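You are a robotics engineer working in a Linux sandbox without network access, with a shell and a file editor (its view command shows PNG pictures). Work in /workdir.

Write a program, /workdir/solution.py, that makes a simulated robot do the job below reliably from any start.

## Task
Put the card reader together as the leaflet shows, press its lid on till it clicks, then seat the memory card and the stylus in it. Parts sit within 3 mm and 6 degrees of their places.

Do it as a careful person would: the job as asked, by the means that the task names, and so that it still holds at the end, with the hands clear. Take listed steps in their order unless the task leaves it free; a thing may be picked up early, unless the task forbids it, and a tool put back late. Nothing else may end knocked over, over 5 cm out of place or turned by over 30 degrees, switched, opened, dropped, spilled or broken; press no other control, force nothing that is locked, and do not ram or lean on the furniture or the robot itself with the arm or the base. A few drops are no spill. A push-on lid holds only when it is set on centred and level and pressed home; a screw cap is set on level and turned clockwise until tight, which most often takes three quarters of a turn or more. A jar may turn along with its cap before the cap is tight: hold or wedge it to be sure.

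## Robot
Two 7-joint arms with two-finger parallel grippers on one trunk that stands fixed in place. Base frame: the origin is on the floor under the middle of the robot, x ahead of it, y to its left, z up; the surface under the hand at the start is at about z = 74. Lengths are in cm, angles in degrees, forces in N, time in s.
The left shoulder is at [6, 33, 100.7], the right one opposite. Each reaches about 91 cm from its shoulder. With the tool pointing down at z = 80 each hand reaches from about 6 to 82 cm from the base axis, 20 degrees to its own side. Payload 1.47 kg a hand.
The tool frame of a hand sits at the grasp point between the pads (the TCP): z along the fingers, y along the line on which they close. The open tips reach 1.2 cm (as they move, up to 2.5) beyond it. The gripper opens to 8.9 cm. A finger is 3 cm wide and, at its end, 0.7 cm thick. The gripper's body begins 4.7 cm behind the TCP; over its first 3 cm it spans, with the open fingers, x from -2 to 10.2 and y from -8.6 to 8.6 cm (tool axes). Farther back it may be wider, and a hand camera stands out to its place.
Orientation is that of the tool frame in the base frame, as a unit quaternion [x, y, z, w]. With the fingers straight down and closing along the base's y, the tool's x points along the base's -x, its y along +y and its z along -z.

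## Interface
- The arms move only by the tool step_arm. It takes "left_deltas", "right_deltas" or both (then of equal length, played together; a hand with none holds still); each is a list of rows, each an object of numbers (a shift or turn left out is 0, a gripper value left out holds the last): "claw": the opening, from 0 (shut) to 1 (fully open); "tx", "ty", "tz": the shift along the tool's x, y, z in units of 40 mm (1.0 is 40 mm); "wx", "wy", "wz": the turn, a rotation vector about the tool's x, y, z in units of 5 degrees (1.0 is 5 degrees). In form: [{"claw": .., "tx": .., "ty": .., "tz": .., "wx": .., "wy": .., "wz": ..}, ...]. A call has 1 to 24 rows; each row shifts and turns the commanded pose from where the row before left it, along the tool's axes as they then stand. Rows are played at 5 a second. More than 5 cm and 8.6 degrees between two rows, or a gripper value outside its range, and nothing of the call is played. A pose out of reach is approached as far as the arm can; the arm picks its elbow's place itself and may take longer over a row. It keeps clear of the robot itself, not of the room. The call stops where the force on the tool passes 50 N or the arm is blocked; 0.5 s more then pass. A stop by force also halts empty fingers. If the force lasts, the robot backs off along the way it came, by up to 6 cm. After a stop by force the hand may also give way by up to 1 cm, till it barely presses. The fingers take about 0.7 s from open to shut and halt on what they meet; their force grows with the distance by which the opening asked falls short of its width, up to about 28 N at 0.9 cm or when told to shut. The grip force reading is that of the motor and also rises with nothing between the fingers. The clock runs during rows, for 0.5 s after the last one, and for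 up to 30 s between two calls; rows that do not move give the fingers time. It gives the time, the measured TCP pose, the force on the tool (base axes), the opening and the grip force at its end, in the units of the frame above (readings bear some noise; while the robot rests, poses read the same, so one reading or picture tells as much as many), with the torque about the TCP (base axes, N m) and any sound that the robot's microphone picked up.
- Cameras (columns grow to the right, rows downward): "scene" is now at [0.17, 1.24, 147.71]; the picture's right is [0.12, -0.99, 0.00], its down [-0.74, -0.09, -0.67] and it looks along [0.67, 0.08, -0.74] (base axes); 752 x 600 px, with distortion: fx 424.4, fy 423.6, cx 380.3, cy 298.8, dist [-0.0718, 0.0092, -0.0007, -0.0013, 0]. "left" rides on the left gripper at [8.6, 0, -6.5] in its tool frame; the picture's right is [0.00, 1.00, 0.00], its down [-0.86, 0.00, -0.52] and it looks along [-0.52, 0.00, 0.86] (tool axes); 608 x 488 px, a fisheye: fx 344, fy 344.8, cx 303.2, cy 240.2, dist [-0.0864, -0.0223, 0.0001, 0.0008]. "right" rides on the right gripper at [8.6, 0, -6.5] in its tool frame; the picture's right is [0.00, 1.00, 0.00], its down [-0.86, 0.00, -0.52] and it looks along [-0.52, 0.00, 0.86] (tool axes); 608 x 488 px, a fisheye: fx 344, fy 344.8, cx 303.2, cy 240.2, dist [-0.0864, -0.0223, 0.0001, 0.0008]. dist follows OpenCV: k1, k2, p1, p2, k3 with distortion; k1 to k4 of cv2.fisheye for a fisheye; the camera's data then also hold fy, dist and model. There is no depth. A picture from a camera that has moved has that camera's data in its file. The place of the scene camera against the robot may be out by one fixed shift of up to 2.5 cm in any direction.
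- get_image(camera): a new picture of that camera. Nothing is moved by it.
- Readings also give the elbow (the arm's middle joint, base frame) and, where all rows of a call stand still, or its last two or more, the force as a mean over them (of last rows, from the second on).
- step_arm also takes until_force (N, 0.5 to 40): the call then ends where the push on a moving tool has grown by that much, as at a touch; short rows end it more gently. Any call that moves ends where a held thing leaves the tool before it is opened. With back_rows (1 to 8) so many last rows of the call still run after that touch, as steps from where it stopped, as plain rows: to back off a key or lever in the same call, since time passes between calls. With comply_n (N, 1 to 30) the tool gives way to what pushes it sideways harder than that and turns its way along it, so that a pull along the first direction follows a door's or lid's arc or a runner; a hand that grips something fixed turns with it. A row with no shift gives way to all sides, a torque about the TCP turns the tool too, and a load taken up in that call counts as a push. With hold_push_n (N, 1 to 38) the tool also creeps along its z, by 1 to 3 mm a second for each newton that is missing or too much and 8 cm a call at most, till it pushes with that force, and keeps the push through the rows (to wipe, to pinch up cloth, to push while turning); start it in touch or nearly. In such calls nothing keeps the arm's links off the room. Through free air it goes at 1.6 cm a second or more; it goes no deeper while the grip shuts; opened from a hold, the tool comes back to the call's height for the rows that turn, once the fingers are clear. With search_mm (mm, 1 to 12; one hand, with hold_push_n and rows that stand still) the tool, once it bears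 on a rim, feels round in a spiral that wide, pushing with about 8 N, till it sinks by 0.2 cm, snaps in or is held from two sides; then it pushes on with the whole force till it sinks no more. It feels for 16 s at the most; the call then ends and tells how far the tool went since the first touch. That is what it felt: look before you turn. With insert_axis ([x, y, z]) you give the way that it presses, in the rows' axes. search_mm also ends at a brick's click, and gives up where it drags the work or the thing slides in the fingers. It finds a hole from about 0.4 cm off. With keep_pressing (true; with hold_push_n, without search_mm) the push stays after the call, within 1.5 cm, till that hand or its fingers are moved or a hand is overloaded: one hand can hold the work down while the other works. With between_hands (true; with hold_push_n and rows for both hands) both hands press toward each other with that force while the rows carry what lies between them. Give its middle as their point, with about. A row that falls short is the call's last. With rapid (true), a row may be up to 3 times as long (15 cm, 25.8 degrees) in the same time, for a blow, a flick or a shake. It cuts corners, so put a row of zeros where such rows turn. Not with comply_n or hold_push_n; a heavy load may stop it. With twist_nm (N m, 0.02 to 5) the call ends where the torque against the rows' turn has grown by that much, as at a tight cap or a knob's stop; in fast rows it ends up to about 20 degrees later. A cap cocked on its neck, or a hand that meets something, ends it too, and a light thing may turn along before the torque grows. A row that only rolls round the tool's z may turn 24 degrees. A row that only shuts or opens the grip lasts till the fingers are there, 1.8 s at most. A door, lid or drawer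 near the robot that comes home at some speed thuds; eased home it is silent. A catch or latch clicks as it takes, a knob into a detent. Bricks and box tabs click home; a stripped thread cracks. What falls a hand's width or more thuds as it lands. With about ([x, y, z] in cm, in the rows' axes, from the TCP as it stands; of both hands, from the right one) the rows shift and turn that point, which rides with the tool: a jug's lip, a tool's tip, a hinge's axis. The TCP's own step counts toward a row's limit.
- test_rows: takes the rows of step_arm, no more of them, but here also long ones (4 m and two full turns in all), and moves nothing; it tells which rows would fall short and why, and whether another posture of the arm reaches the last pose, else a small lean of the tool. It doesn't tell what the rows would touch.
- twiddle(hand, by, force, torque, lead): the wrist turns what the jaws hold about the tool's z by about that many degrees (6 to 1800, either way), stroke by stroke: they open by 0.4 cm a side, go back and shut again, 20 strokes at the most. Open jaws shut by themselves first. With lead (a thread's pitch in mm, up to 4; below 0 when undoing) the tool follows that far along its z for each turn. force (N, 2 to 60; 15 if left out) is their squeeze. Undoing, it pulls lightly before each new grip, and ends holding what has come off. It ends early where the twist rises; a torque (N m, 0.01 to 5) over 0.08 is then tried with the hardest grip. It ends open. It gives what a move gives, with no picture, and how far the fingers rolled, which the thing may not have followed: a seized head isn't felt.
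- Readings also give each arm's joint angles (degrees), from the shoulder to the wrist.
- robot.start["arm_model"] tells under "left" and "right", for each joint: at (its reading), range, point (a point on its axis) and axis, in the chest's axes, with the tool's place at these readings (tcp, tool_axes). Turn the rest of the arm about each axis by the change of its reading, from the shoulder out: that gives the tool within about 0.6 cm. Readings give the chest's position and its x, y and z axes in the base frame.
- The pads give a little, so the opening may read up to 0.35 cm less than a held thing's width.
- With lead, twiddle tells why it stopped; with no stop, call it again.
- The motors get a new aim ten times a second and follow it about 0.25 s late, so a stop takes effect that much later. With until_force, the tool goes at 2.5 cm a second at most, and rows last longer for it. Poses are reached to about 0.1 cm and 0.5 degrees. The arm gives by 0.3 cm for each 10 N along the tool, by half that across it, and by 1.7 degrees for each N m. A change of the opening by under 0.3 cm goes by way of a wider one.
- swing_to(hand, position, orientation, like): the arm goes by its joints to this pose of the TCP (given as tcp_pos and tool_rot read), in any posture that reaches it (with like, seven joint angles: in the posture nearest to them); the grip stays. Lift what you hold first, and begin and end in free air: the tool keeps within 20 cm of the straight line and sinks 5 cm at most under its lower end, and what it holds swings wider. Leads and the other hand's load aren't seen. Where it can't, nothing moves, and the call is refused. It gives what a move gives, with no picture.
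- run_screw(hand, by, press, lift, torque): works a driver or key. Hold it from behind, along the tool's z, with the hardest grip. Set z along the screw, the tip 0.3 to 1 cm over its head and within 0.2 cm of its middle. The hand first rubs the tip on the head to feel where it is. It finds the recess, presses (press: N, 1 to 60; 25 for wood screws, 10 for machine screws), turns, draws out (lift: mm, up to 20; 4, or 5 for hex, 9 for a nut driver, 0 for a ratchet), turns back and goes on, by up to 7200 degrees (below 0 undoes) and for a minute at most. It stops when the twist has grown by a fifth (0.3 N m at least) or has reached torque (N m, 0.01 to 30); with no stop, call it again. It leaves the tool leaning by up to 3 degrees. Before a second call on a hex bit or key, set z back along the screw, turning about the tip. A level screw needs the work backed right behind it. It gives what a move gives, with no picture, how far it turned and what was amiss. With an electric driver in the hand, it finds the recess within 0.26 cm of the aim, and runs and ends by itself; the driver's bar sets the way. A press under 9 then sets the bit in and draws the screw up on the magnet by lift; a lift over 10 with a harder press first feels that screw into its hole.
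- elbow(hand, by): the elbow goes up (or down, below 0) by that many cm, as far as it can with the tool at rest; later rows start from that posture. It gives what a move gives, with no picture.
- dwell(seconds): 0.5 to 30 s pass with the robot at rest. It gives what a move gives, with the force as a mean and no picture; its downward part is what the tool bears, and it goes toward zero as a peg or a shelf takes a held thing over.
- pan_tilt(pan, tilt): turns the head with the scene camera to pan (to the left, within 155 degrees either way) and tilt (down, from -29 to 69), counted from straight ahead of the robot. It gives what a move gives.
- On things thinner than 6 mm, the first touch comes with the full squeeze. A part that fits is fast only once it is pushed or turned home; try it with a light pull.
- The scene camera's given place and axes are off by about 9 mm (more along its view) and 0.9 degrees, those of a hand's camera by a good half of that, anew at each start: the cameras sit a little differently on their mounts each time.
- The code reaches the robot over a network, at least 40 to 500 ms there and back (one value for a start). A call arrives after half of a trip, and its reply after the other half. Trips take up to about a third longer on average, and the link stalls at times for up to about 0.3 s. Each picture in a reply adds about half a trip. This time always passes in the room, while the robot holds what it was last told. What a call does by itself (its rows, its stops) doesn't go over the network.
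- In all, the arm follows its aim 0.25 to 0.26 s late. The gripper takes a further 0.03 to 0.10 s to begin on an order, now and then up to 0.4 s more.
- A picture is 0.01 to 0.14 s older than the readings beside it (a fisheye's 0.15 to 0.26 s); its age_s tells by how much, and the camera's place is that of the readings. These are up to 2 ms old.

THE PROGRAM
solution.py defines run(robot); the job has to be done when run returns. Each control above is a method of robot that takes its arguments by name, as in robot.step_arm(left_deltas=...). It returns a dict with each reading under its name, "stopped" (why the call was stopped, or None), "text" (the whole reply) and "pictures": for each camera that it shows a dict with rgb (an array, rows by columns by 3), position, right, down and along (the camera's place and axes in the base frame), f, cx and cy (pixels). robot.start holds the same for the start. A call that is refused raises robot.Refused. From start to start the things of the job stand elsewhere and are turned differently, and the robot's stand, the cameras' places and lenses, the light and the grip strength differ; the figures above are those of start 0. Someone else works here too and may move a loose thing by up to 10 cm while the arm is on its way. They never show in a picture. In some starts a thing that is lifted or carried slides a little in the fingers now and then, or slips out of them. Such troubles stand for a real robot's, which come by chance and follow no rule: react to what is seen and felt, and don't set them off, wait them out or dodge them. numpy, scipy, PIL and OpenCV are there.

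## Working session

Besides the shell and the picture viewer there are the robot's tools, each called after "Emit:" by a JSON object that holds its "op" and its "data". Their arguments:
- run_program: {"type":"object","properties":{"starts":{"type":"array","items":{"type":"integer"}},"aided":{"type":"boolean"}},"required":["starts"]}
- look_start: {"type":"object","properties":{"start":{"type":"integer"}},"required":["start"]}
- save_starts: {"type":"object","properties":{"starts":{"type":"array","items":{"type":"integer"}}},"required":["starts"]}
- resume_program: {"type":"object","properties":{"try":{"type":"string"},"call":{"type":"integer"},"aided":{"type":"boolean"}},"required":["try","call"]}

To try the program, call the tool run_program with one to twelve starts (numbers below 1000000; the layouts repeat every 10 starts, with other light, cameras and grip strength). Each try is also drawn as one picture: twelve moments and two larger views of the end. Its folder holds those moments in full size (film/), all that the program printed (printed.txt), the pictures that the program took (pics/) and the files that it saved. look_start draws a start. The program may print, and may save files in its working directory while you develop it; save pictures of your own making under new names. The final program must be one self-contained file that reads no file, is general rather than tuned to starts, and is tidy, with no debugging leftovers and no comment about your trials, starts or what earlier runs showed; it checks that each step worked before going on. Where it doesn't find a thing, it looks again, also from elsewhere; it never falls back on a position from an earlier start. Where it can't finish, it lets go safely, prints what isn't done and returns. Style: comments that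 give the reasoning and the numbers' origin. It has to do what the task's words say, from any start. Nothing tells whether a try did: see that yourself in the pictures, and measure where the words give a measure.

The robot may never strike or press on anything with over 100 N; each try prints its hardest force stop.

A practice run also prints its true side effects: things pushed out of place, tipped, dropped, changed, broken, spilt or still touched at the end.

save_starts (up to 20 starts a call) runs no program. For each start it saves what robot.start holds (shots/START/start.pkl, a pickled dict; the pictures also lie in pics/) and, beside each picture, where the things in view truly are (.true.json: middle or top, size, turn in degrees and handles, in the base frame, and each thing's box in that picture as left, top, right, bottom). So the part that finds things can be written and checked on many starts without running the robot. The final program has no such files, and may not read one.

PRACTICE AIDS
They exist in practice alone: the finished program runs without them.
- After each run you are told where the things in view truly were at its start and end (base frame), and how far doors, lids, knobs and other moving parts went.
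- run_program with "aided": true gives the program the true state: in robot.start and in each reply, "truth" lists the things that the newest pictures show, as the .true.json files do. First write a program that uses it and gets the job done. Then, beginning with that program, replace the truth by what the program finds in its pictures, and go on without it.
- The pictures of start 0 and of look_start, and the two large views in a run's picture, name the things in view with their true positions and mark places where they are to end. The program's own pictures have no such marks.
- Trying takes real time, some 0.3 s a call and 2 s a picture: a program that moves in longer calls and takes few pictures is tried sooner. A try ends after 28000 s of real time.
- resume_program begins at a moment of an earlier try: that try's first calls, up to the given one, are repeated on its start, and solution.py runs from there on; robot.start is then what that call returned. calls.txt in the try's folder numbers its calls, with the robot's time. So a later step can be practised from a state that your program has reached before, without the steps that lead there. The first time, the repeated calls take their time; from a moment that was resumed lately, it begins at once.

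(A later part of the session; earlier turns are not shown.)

View /workdir/v/a.png

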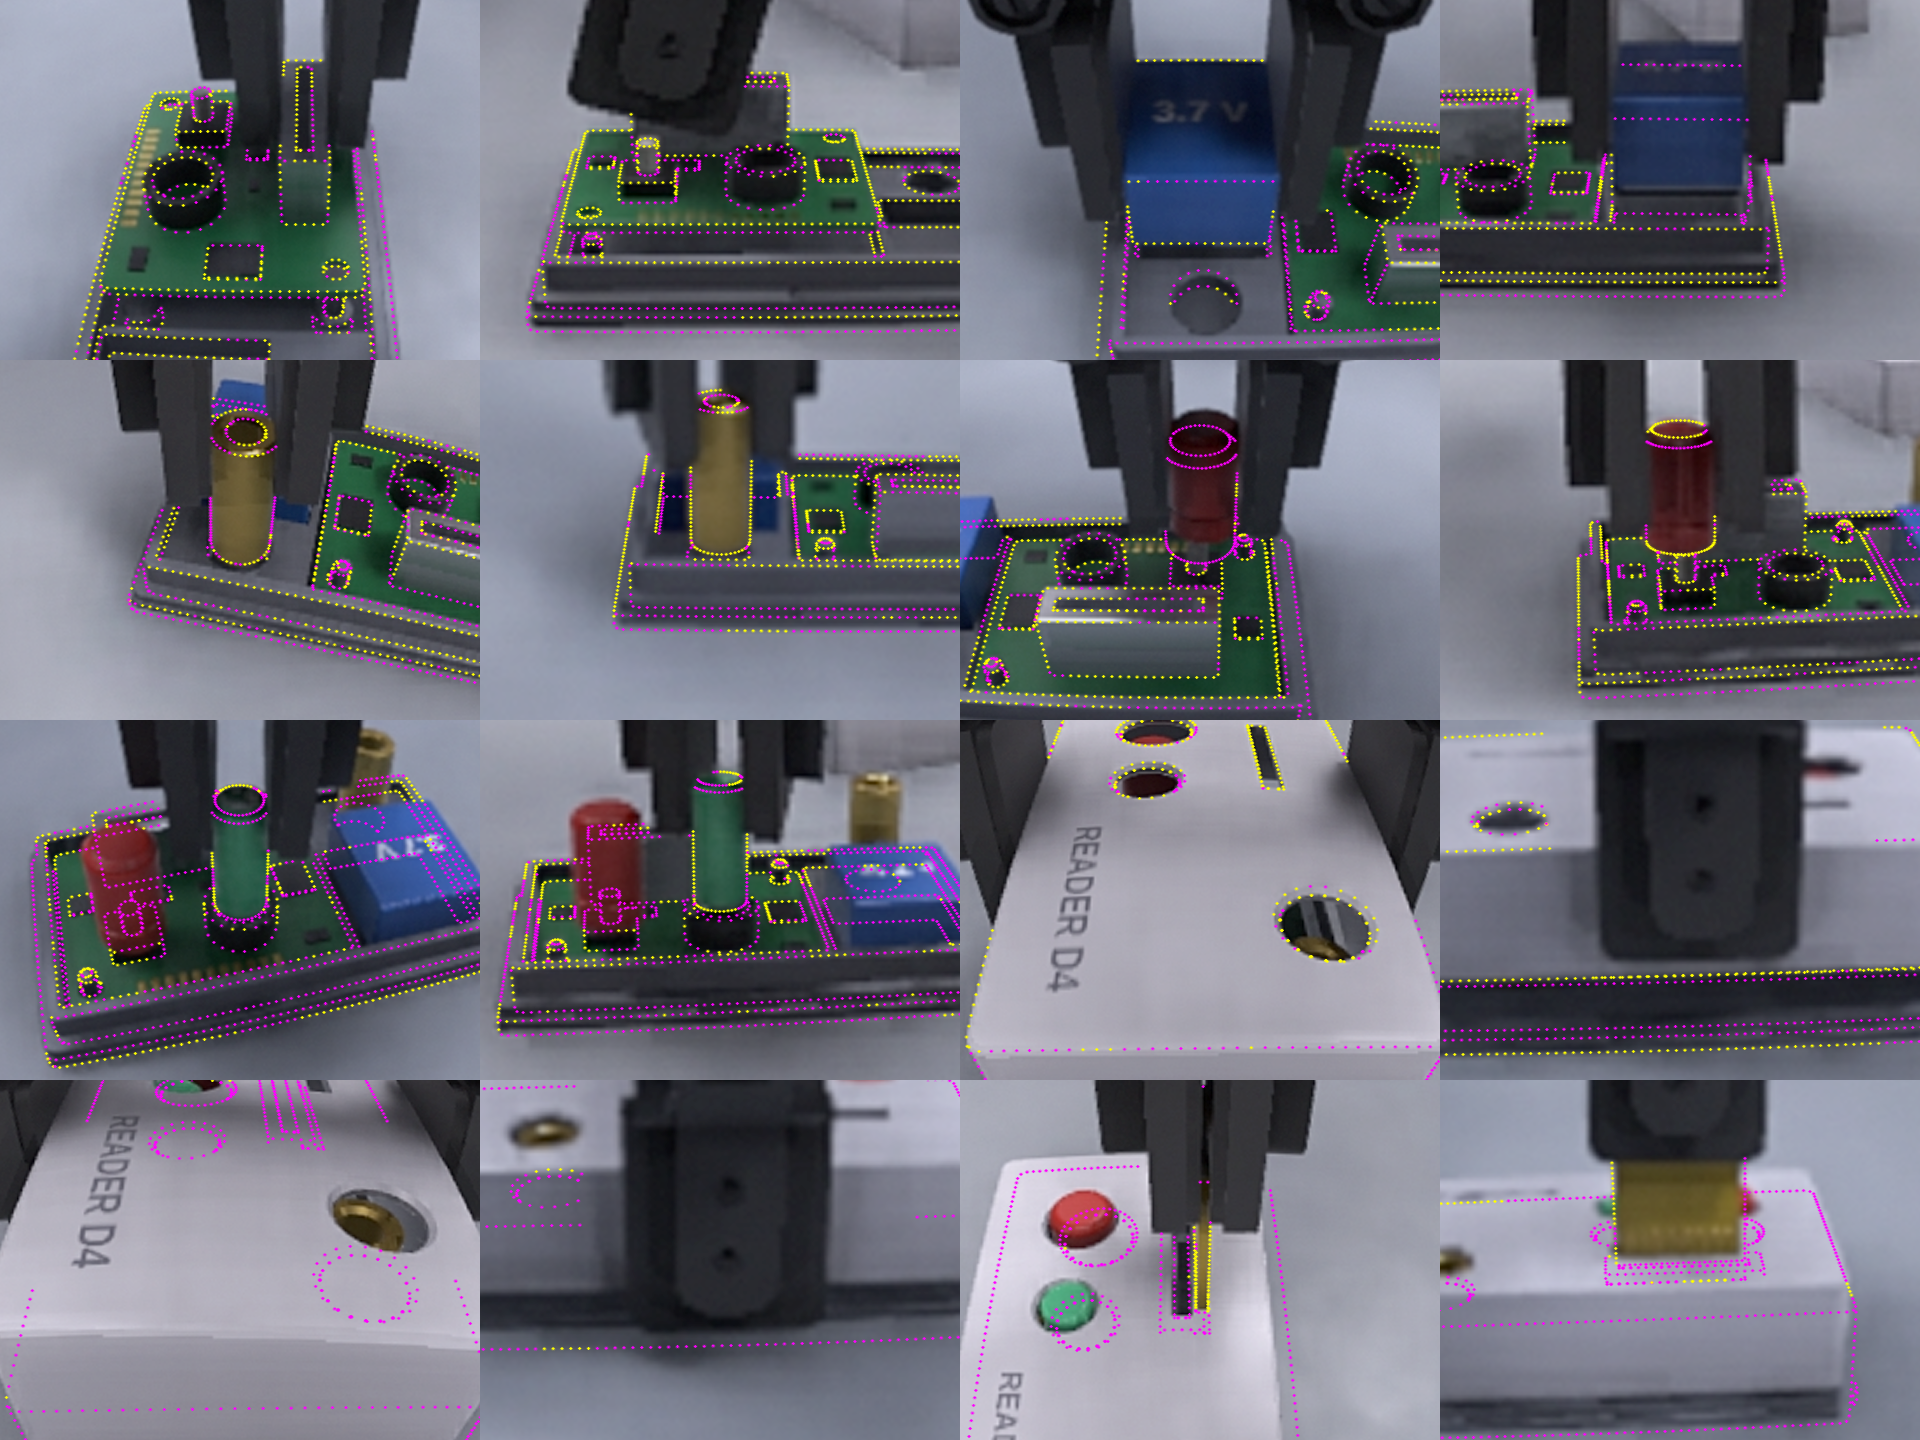

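```bash
cd /workdir; wc -l src/*.py dev/*.py; cat src/10_geometry.py src/20_parts.py src/25_hand.py
```

```text
   195 src/10_geometry.py
    88 src/20_parts.py
    63 src/25_hand.py
   229 src/30_vision.py
   216 src/35_finding.py
   204 src/40_arm.py
   143 src/50_grasps.py
   171 src/60_job.py
    60 dev/base.py
    29 dev/c1.py
    39 dev/debug.py
    16 dev/e1.py
    21 dev/e2.py
    34 dev/e3.py
    14 dev/e4.py
    15 dev/logs.py
    17 dev/m1.py
    20 dev/m2.py
    22 dev/m3.py
    13 dev/m4.py
    14 dev/m5.py
    36 dev/m6.py
    33 dev/m7.py
    20 dev/m8.py
     6 dev/t1.py
    15 dev/t2.py
    10 dev/t3.py
    21 dev/t4.py
    14 dev/t5.py
    14 dev/t6.py
    13 dev/t7.py
    20 dev/t8.py
    12 dev/t9.py
    79 dev/tools.py
    32 dev/vis.py
    58 dev/x1.py
  2006 total
import functools
import itertools
import time

import cv2
import numpy as np
from scipy.spatial.transform import Rotation

# ---------------------------------------------------------------------------
# Geometry. Lengths are in cm, angles in degrees, poses are 4 x 4 matrices.
# ---------------------------------------------------------------------------
TABLE = 74.0  # height of the work surface, from the robot's description
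UP = np.array([0.0, 0.0, 1.0])


def pose(at=(0, 0, 0), rot=None):
    out = np.eye(4)
    out[:3, 3] = at
    if rot is not None:
        out[:3, :3] = rot
    return out


def spin(vector):
    """Rotation matrix of a rotation vector given in degrees."""
    return cv2.Rodrigues(np.radians(np.asarray(vector, float)))[0]


def rx(angle):
    return spin([angle, 0, 0])


def ry(angle):
    return spin([0, angle, 0])


def rz(angle):
    return spin([0, 0, angle])


def turn_vector(rot):
    return np.degrees(Rotation.from_matrix(rot).as_rotvec())


def inverse(p):
    return pose(-p[:3, :3].T @ p[:3, 3], p[:3, :3].T)


def apply(p, points):
    return np.asarray(points, float) @ p[:3, :3].T + p[:3, 3]


def shifted(p, by):
    return pose(p[:3, 3] + by, p[:3, :3])


def norm(vector, axis=None):
    return np.linalg.norm(vector, axis=axis)


def unit(vector):
    vector = np.asarray(vector, float)
    return vector / (np.linalg.norm(vector, axis=-1, keepdims=True) + 1e-12)


def angle_between(a, b):
    return np.degrees(np.arccos(np.clip(unit(a) @ unit(b), -1, 1)))


def wrap(angle):
    return (angle + 180) % 360 - 180


def heading(vector):
    return np.degrees(np.arctan2(vector[1], vector[0]))


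def least_turn(a, b):
    """The smallest rotation that takes direction a to direction b."""
    axis = np.cross(a, b)
    if norm(axis) < 1e-9:
        axis = np.cross(a, [0.6, 0.48, 0.64])
    return spin(unit(axis) * angle_between(a, b))


# ---------------------------------------------------------------------------
# Shapes: convex solids with convex cuts, good for ray casting and for edges.
# ---------------------------------------------------------------------------
def rect(x0, x1, y0, y1, corner=0.0):
    if not corner:
        return np.array([[x0, y0], [x1, y0], [x1, y1], [x0, y1]], float)
    c = corner
    return np.array([[x0 + c, y0], [x1 - c, y0], [x1, y0 + c], [x1, y1 - c],
                     [x1 - c, y1], [x0 + c, y1], [x0, y1 - c], [x0, y0 + c]], float)


def oblong(length, width, corner=0.0, x=0.0, y=0.0):
    return rect(x - length / 2, x + length / 2, y - width / 2, y + width / 2, corner)


def disc(diameter, x=0.0, y=0.0, sides=20):
    a = np.arange(sides) * 2 * np.pi / sides
    # The corners stand out a little, so that the polygon has the circle's mean radius.
    radius = diameter / 2 * (1 + (np.pi / sides) ** 2 / 3)
    return np.stack([x + radius * np.cos(a), y + radius * np.sin(a)], 1)


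class Solid:
    """A convex body through a stack of (height, outline) rings."""

    def __init__(self, rings, colour=None, cuts=(), place=None):
        self.colour, self.cuts = colour, list(cuts)
        v = np.array([np.c_[outline, np.full(len(outline), z)] for z, outline in rings])
        ahead = np.roll(v, -1, 1)
        side = unit(np.cross(ahead[:-1] - v[:-1] + ahead[1:] - v[1:], v[1:] - v[:-1]))
        cap = np.tile(UP, (1, v.shape[1], 1))
        faces = np.concatenate([-cap, side, cap])
        # An edge is its two ends and the normals of the faces that meet there.
        around = np.stack([v, ahead, faces[:-1], faces[1:]], 2).reshape(-1, 4, 3)
        upright = np.stack([v[:-1], v[1:], side, np.roll(side, 1, 1)], 2).reshape(-1, 4, 3)
        self.edges = np.concatenate([around, upright])
        self.normals = np.vstack([side.reshape(-1, 3), -UP, UP])
        on_face = np.vstack([v[:-1].reshape(-1, 3), v[0, 0], v[-1, 0]])
        self.corners = v.reshape(-1, 3)
        if place is not None:
            self.edges = self.edges @ place[:3, :3].T
            self.edges[:, :2] += place[:3, 3]
            self.normals = self.normals @ place[:3, :3].T
            on_face, self.corners = apply(place, on_face), apply(place, self.corners)
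        self.offsets = (self.normals * on_face).sum(1)
        self.centre = self.corners.mean(0)
        self.radius = norm(self.corners - self.centre, 1).max()

    def span(self, origin, rays):
        """Where each ray enters and leaves, and through which faces."""
        slope = rays @ self.normals.T
        slope[np.abs(slope) < 1e-9] = 1e-9
        t = (self.offsets - self.normals @ origin) / slope
        enter, leave = np.where(slope < 0, t, -np.inf), np.where(slope > 0, t, np.inf)
        first, last = enter.argmax(1), leave.argmin(1)
        rows = np.arange(len(rays))
        return enter[rows, first], leave[rows, last], first, last

    def outside(self, points):
        """About how far points lie outside the body, cuts left aside (inside: below 0)."""
        return (points @ self.normals.T - self.offsets).max(-1)


def prism(outline, z0, z1, colour=None, cuts=(), place=None):
    return Solid([(z0, outline), (z1, outline)], colour, cuts, place)


def turned(profile, colour=None, x=0.0, y=0.0, cuts=(), place=None, sides=20):
    """A round body from (height, diameter) pairs."""
    return Solid([(z, disc(d, x, y, sides)) for z, d in profile], colour, cuts, place)


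class Shape:
    """Solids in a thing's own frame, with points along their edges to look for."""

    def __init__(self, solids, spacing=0.15):
        self.solids = solids
        edges = np.concatenate([part.edges for s in solids for part in [s] + s.cuts])
        hollow = np.concatenate([np.full(len(part.edges), part is not s)
                                 for s in solids for part in [s] + s.cuts])
        count = np.maximum(1, np.round(norm(edges[:, 1] - edges[:, 0], 1) / spacing)).astype(int)
        self.edge = np.repeat(np.arange(len(edges)), count)
        self.share = np.concatenate([(np.arange(n) + 0.5) / n for n in count])
        e = edges[self.edge]
        self.points = e[:, 0] + self.share[:, None] * (e[:, 1] - e[:, 0])
        self.tangents, self.faces = unit(e[:, 1] - e[:, 0]), e[:, 2:]
        # Faces that meet at under 25 degrees are facets of a round surface.
        self.crease = (e[:, 2] * e[:, 3]).sum(1) < np.cos(np.radians(25))
        self.hollow = hollow[self.edge]
        self.corners = np.vstack([s.corners for s in solids])
        self.centre = (self.corners.min(0) + self.corners.max(0)) / 2
        self.radius = norm(self.corners - self.centre, 1).max()

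    def cast(self, origin, rays):
        """Distance, surface normal and colour of what each ray meets first."""
        depth = np.full(len(rays), np.inf)
        normal, colour = np.zeros((len(rays), 3)), np.zeros((len(rays), 3))
        for s in self.solids:
            to = s.centre - origin
            near = np.flatnonzero(to @ to - (rays @ to) ** 2 < s.radius ** 2)
            t, end, face, _ = s.span(origin, rays[near])
            met = (t < end) & (t > 0) & (t < depth[near])
            near, t, end, n = near[met], t[met], end[met], s.normals[face[met]]
            spans = [(cut, cut.span(origin, rays[near])) for cut in s.cuts]
            for cut, (t0, t1, _, last) in spans + spans[::-1]:
                through = (t0 < t + 1e-4) & (t < t1)
                t[through], n[through] = t1[through], -cut.normals[last[through]]
            met = (t < end - 1e-4) & (t < depth[near])
            depth[near[met]], normal[near[met]], colour[near[met]] = t[met], n[met], s.colour
        return depth, normal, colour


# ---------------------------------------------------------------------------
# The parts, measured in close-up pictures. Each has its origin in the middle of
# its foot; x runs along the reader toward the battery, y away from the buttons.
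# Colours are those of a top face, as shares of the table's red, green and blue.
# ---------------------------------------------------------------------------
GREY, BLACK, WHITE = (0.66, 0.66, 0.66), (0.27, 0.27, 0.27), (1.45, 1.42, 1.4)
GREEN, BLUE, RED, MINT = (0.42, 0.78, 0.48), (0.43, 0.7, 1.2), (1.35, 0.4, 0.38), (0.58, 1.25, 0.85)
BRASS, YELLOW, ORANGE = (1.15, 0.96, 0.52), (1.45, 1.2, 0.4), (1.05, 0.58, 0.38)
METAL = (np.nan,) * 3

BUTTON_AT, PIPE_AT, SLEEVE_AT, CARD_AT = (-2.7, -0.8), (-0.6, -0.9), (2.9, 1.5), (-1.6, 1.2)


def shell_shape():
    inner = oblong(8.58, 4.58)
    solids = [prism(oblong(9.6, 5.6, 0.1), 0, 0.3, GREY),
              prism(oblong(9.0, 5.0, 0.08), 0.3, 1.2, GREY, [prism(inner, 0.3, 1.2)]),
              prism(rect(1.5, 4.29, -2.29, 2.29), 0.3, 0.88, GREY,
                    [prism(oblong(2.48, 2.87, 0, 2.9, -0.8), 0.3, 0.88),
                     prism(disc(1.18, *SLEEVE_AT), 0.3, 0.88)])]
    solids += [prism(disc(0.7, x, y, 16), 0.3, 0.7, GREY) for x in (-3.7, 0.9) for y in (-1.7, 1.7)]
    solids += [turned([(0.7, 0.34), (1.22, 0.34), (1.3, 0.2)], GREY, x, y, sides=12)
               for x, y in ((-3.7, -1.7), (0.9, 1.7))]
    return Shape(solids)


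def board_shape():
    holes = [prism(disc(0.42, 2.3 * s, 1.7 * s, 12), 0, 0.16) for s in (-1, 1)]
    chips = [(2.17, 0.05, 0.7, 0.9), (-2.28, 0.45, 0.5, 0.5), (-0.8, 0.3, 0.8, 0.4)]
    return Shape([prism(oblong(5.5, 4.3, 0.08), 0, 0.16, GREEN, holes),
                  prism(oblong(3.0, 0.78, 0, -0.2, 1.2), 0.16, 1.58, METAL),
                  prism(oblong(2.48, 0.27, 0, -0.2, 1.2), 1.58, 1.585, BLACK),
                  prism(disc(1.4, 0.8, -0.9), 0.16, 0.8, BLACK,
                        [prism(disc(1.06, 0.8, -0.9), 0.16, 0.8)]),
                  prism(oblong(1.0, 1.0, 0, -1.3, -0.8), 0.16, 0.55, BLACK),
                  prism(disc(0.38, -1.3, -0.8, 12), 0.55, 1.11, (1.2, 1.2, 1.15))]
                 + [prism(oblong(a, b, 0, x, y), 0.16, 0.2, BLACK) for x, y, a, b in chips])


def lid_shape():
    # The holes are drawn as dark plugs under their bevels, which is how they look.
    holes = ((1.4, BUTTON_AT), (1.1, PIPE_AT), (1.2, SLEEVE_AT))
    bevels = [turned([(2.31, d), (2.4, d + 0.18)], None, *at) for d, at in holes]
    return Shape([prism(oblong(9.6, 5.6, 0.12), 0, 2.4, WHITE, bevels),
                  prism(oblong(2.6, 0.35, 0, *CARD_AT), 2.4, 2.405, BLACK)]
                 + [prism(disc(d, *at), 2.31, 2.315, BLACK) for d, at in holes])


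def stylus_shape():
    cones = [turned([(1.35, 0.65), (1.95, 0.05)], BLACK, place=pose([0, 0, 5.75], ry(a)), sides=12)
             for a in (90, -90)]
    return Shape([prism(disc(0.45, sides=16), 0, 3.75, METAL),
                  prism(oblong(1.4, 1.4, 0.08), 3.75, 4.95, BLACK),
                  prism(oblong(1.8, 1.9, 0.2), 4.95, 5.33, BLACK),
                  prism(oblong(2.68, 2.1, 0.3), 5.33, 6.9, BLACK)] + cones)


def leaflet_shape():
    # A sheet that leans back by 30 degrees; its origin is the middle of its lower edge.
    lean = pose([0, 0, 0.3], rx(-30))
    return Shape([prism(rect(-21, 21, 0, 0.3), 0, 30.2, (1.75, 1.68, 1.56), place=lean)], 0.5)


def holder_shape(plate, blocks):
    """An orange holder: a plate screwed to the table, with (length, x, height) blocks on it."""
    length, width = plate
    return Shape([prism(oblong(length, width), 0, 0.2, ORANGE)]
                 + [prism(oblong(a, width, 0, x), 0.2, z, ORANGE) for a, x, z in blocks], 0.25)


SHAPES = {
    'shell': shell_shape(),
    'board': board_shape(),
    'battery': Shape([prism(oblong(2.4, 2.8), 0, 1.8, BLUE)]),
    'sleeve': Shape([prism(disc(1.1), 0, 2.8, BRASS, [prism(disc(0.62, sides=12), 0, 2.8)])], 0.08),
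    'button': Shape([turned([(0, 1.28), (2.05, 1.28), (2.2, 1.0)], RED)], 0.08),
    'pipe': Shape([turned([(0, 0.98), (2.3, 0.98), (2.4, 0.8)], MINT)], 0.08),
    'lid': lid_shape(),
    'card': Shape([prism(oblong(2.4, 0.21), 0, 3.2, YELLOW)], 0.1),
    'stylus': stylus_shape(),
    'leaflet': leaflet_shape(),
    'rack': holder_shape((13.3, 2.55), [(10.9, 0, 0.95)]),
    'card holder': holder_shape((6.35, 1.95), [(3.55, 0, 1.23)]),
    'stand': holder_shape((8.3, 2.8), [(5.5, 0, 5.0)]),
    'cradle': holder_shape((6.2, 3.0), [(0.5, -1.35, 1.3), (0.5, 1.35, 1.3)]),
}


# ---------------------------------------------------------------------------
# The hand, in the tool's frame: the robot's description, and for the fingers
# what the hand's own camera shows of them.
# ---------------------------------------------------------------------------
DOWN = np.diag([-1.0, 1.0, -1.0])  # fingers down, camera toward the robot
FULL_OPENING = 8.88
PAD = 1.48  # half the width of a pad


def tip_depth(opening):
    """How far the finger tips reach beyond the TCP: they swing on links 5.5 cm long."""
    return np.sqrt(5.5 ** 2 - (opening / 2 - 0.9) ** 2) - 2.95


def block(x0, x1, y0, y1, z0, z1):
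    return prism(rect(x0, x1, min(y0, y1), max(y0, y1)), z0, z1, (0.1, 0.1, 0.1))


@functools.lru_cache(None)
def finger_shape(opening):
    """Plate, pad and rib of both fingers."""
    h, t = opening / 2, tip_depth(opening)
    solids = []
    for s in (-1, 1):
        on_plate = pose([0, s * (h + 0.09), t - 1.82], np.eye(3)[[1, 2, 0]])
        solids += [block(-1.52, 1.52, s * (h + 0.16), s * (h + 0.74), t - 3.55, t),
                   prism(oblong(3.72, 2 * PAD, 0.2), -0.07, 0.07, (0.1, 0.1, 0.1), place=on_plate),
                   block(-0.75, 0.75, s * (h + 0.74), s * (h + 1.42), t - 3.5, t - 0.96)]
    return Shape(solids)


@functools.lru_cache(None)
def knuckle_shape(opening):
    """Rough blocks round the links and the palm, which hide the bottom of the picture."""
    h, t = opening / 2, tip_depth(opening)
    return Shape([block(-1.9, 1.9, s * (h + 0.1), s * (h + 5), -7, t - 3.3) for s in (-1, 1)]
                 + [block(-2, 2, -7, 7, -8, -3.3)], 5)


def skin(x0, x1, y0, y1, z0, z1, spacing):
    """Points all over the outside of a block, and of its mirror image on the other finger."""
    ends = np.array([[x0, y0, z0], [x1, y1, z1]])
    steps = [np.linspace(a, b, int(np.ceil((b - a) / spacing)) + 1) for a, b in ends.T]
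    points = np.stack(np.meshgrid(*steps), -1).reshape(-1, 3)
    points = points[(points[:, None] == ends).any((1, 2))]
    return np.vstack([points, points * [1, -1, 1]])


@functools.lru_cache(None)
def hand_points(width, opening):
    """Points on the fingers and on the rest of the hand, as it closes from an opening to a width."""
    shut, wide = width / 2, opening / 2
    t = max(tip_depth(width), tip_depth(opening))
    tips = np.vstack([skin(-1.52, 1.52, shut, wide + 0.74, t - 0.01, t, 0.3),
                      skin(-0.75, 0.75, wide + 0.9, wide + 1.42, t - 0.97, t - 0.96, 0.3)]
                     + [skin(x, x, shut, wide + 0.74, t - 3.6, t, 0.35) for x in (-1.52, 1.52)])
    body = np.vstack([skin(-1.3, 1.3, shut + 0.5, wide + 3.5, -7, t - 4.2, 1.4),  # links
                      skin(2, 10.2, 0.6, 1.8, -11, -4.7, 1.4),  # camera
                      skin(-3.8, 3.8, 0.7, 5.5, -14, -7.7, 1.6),  # housing
                      skin(-4.5, 4.5, 1.5, 4.5, -29, -14, 3.0)])  # wrist
    return np.unique(tips, axis=0), body
```

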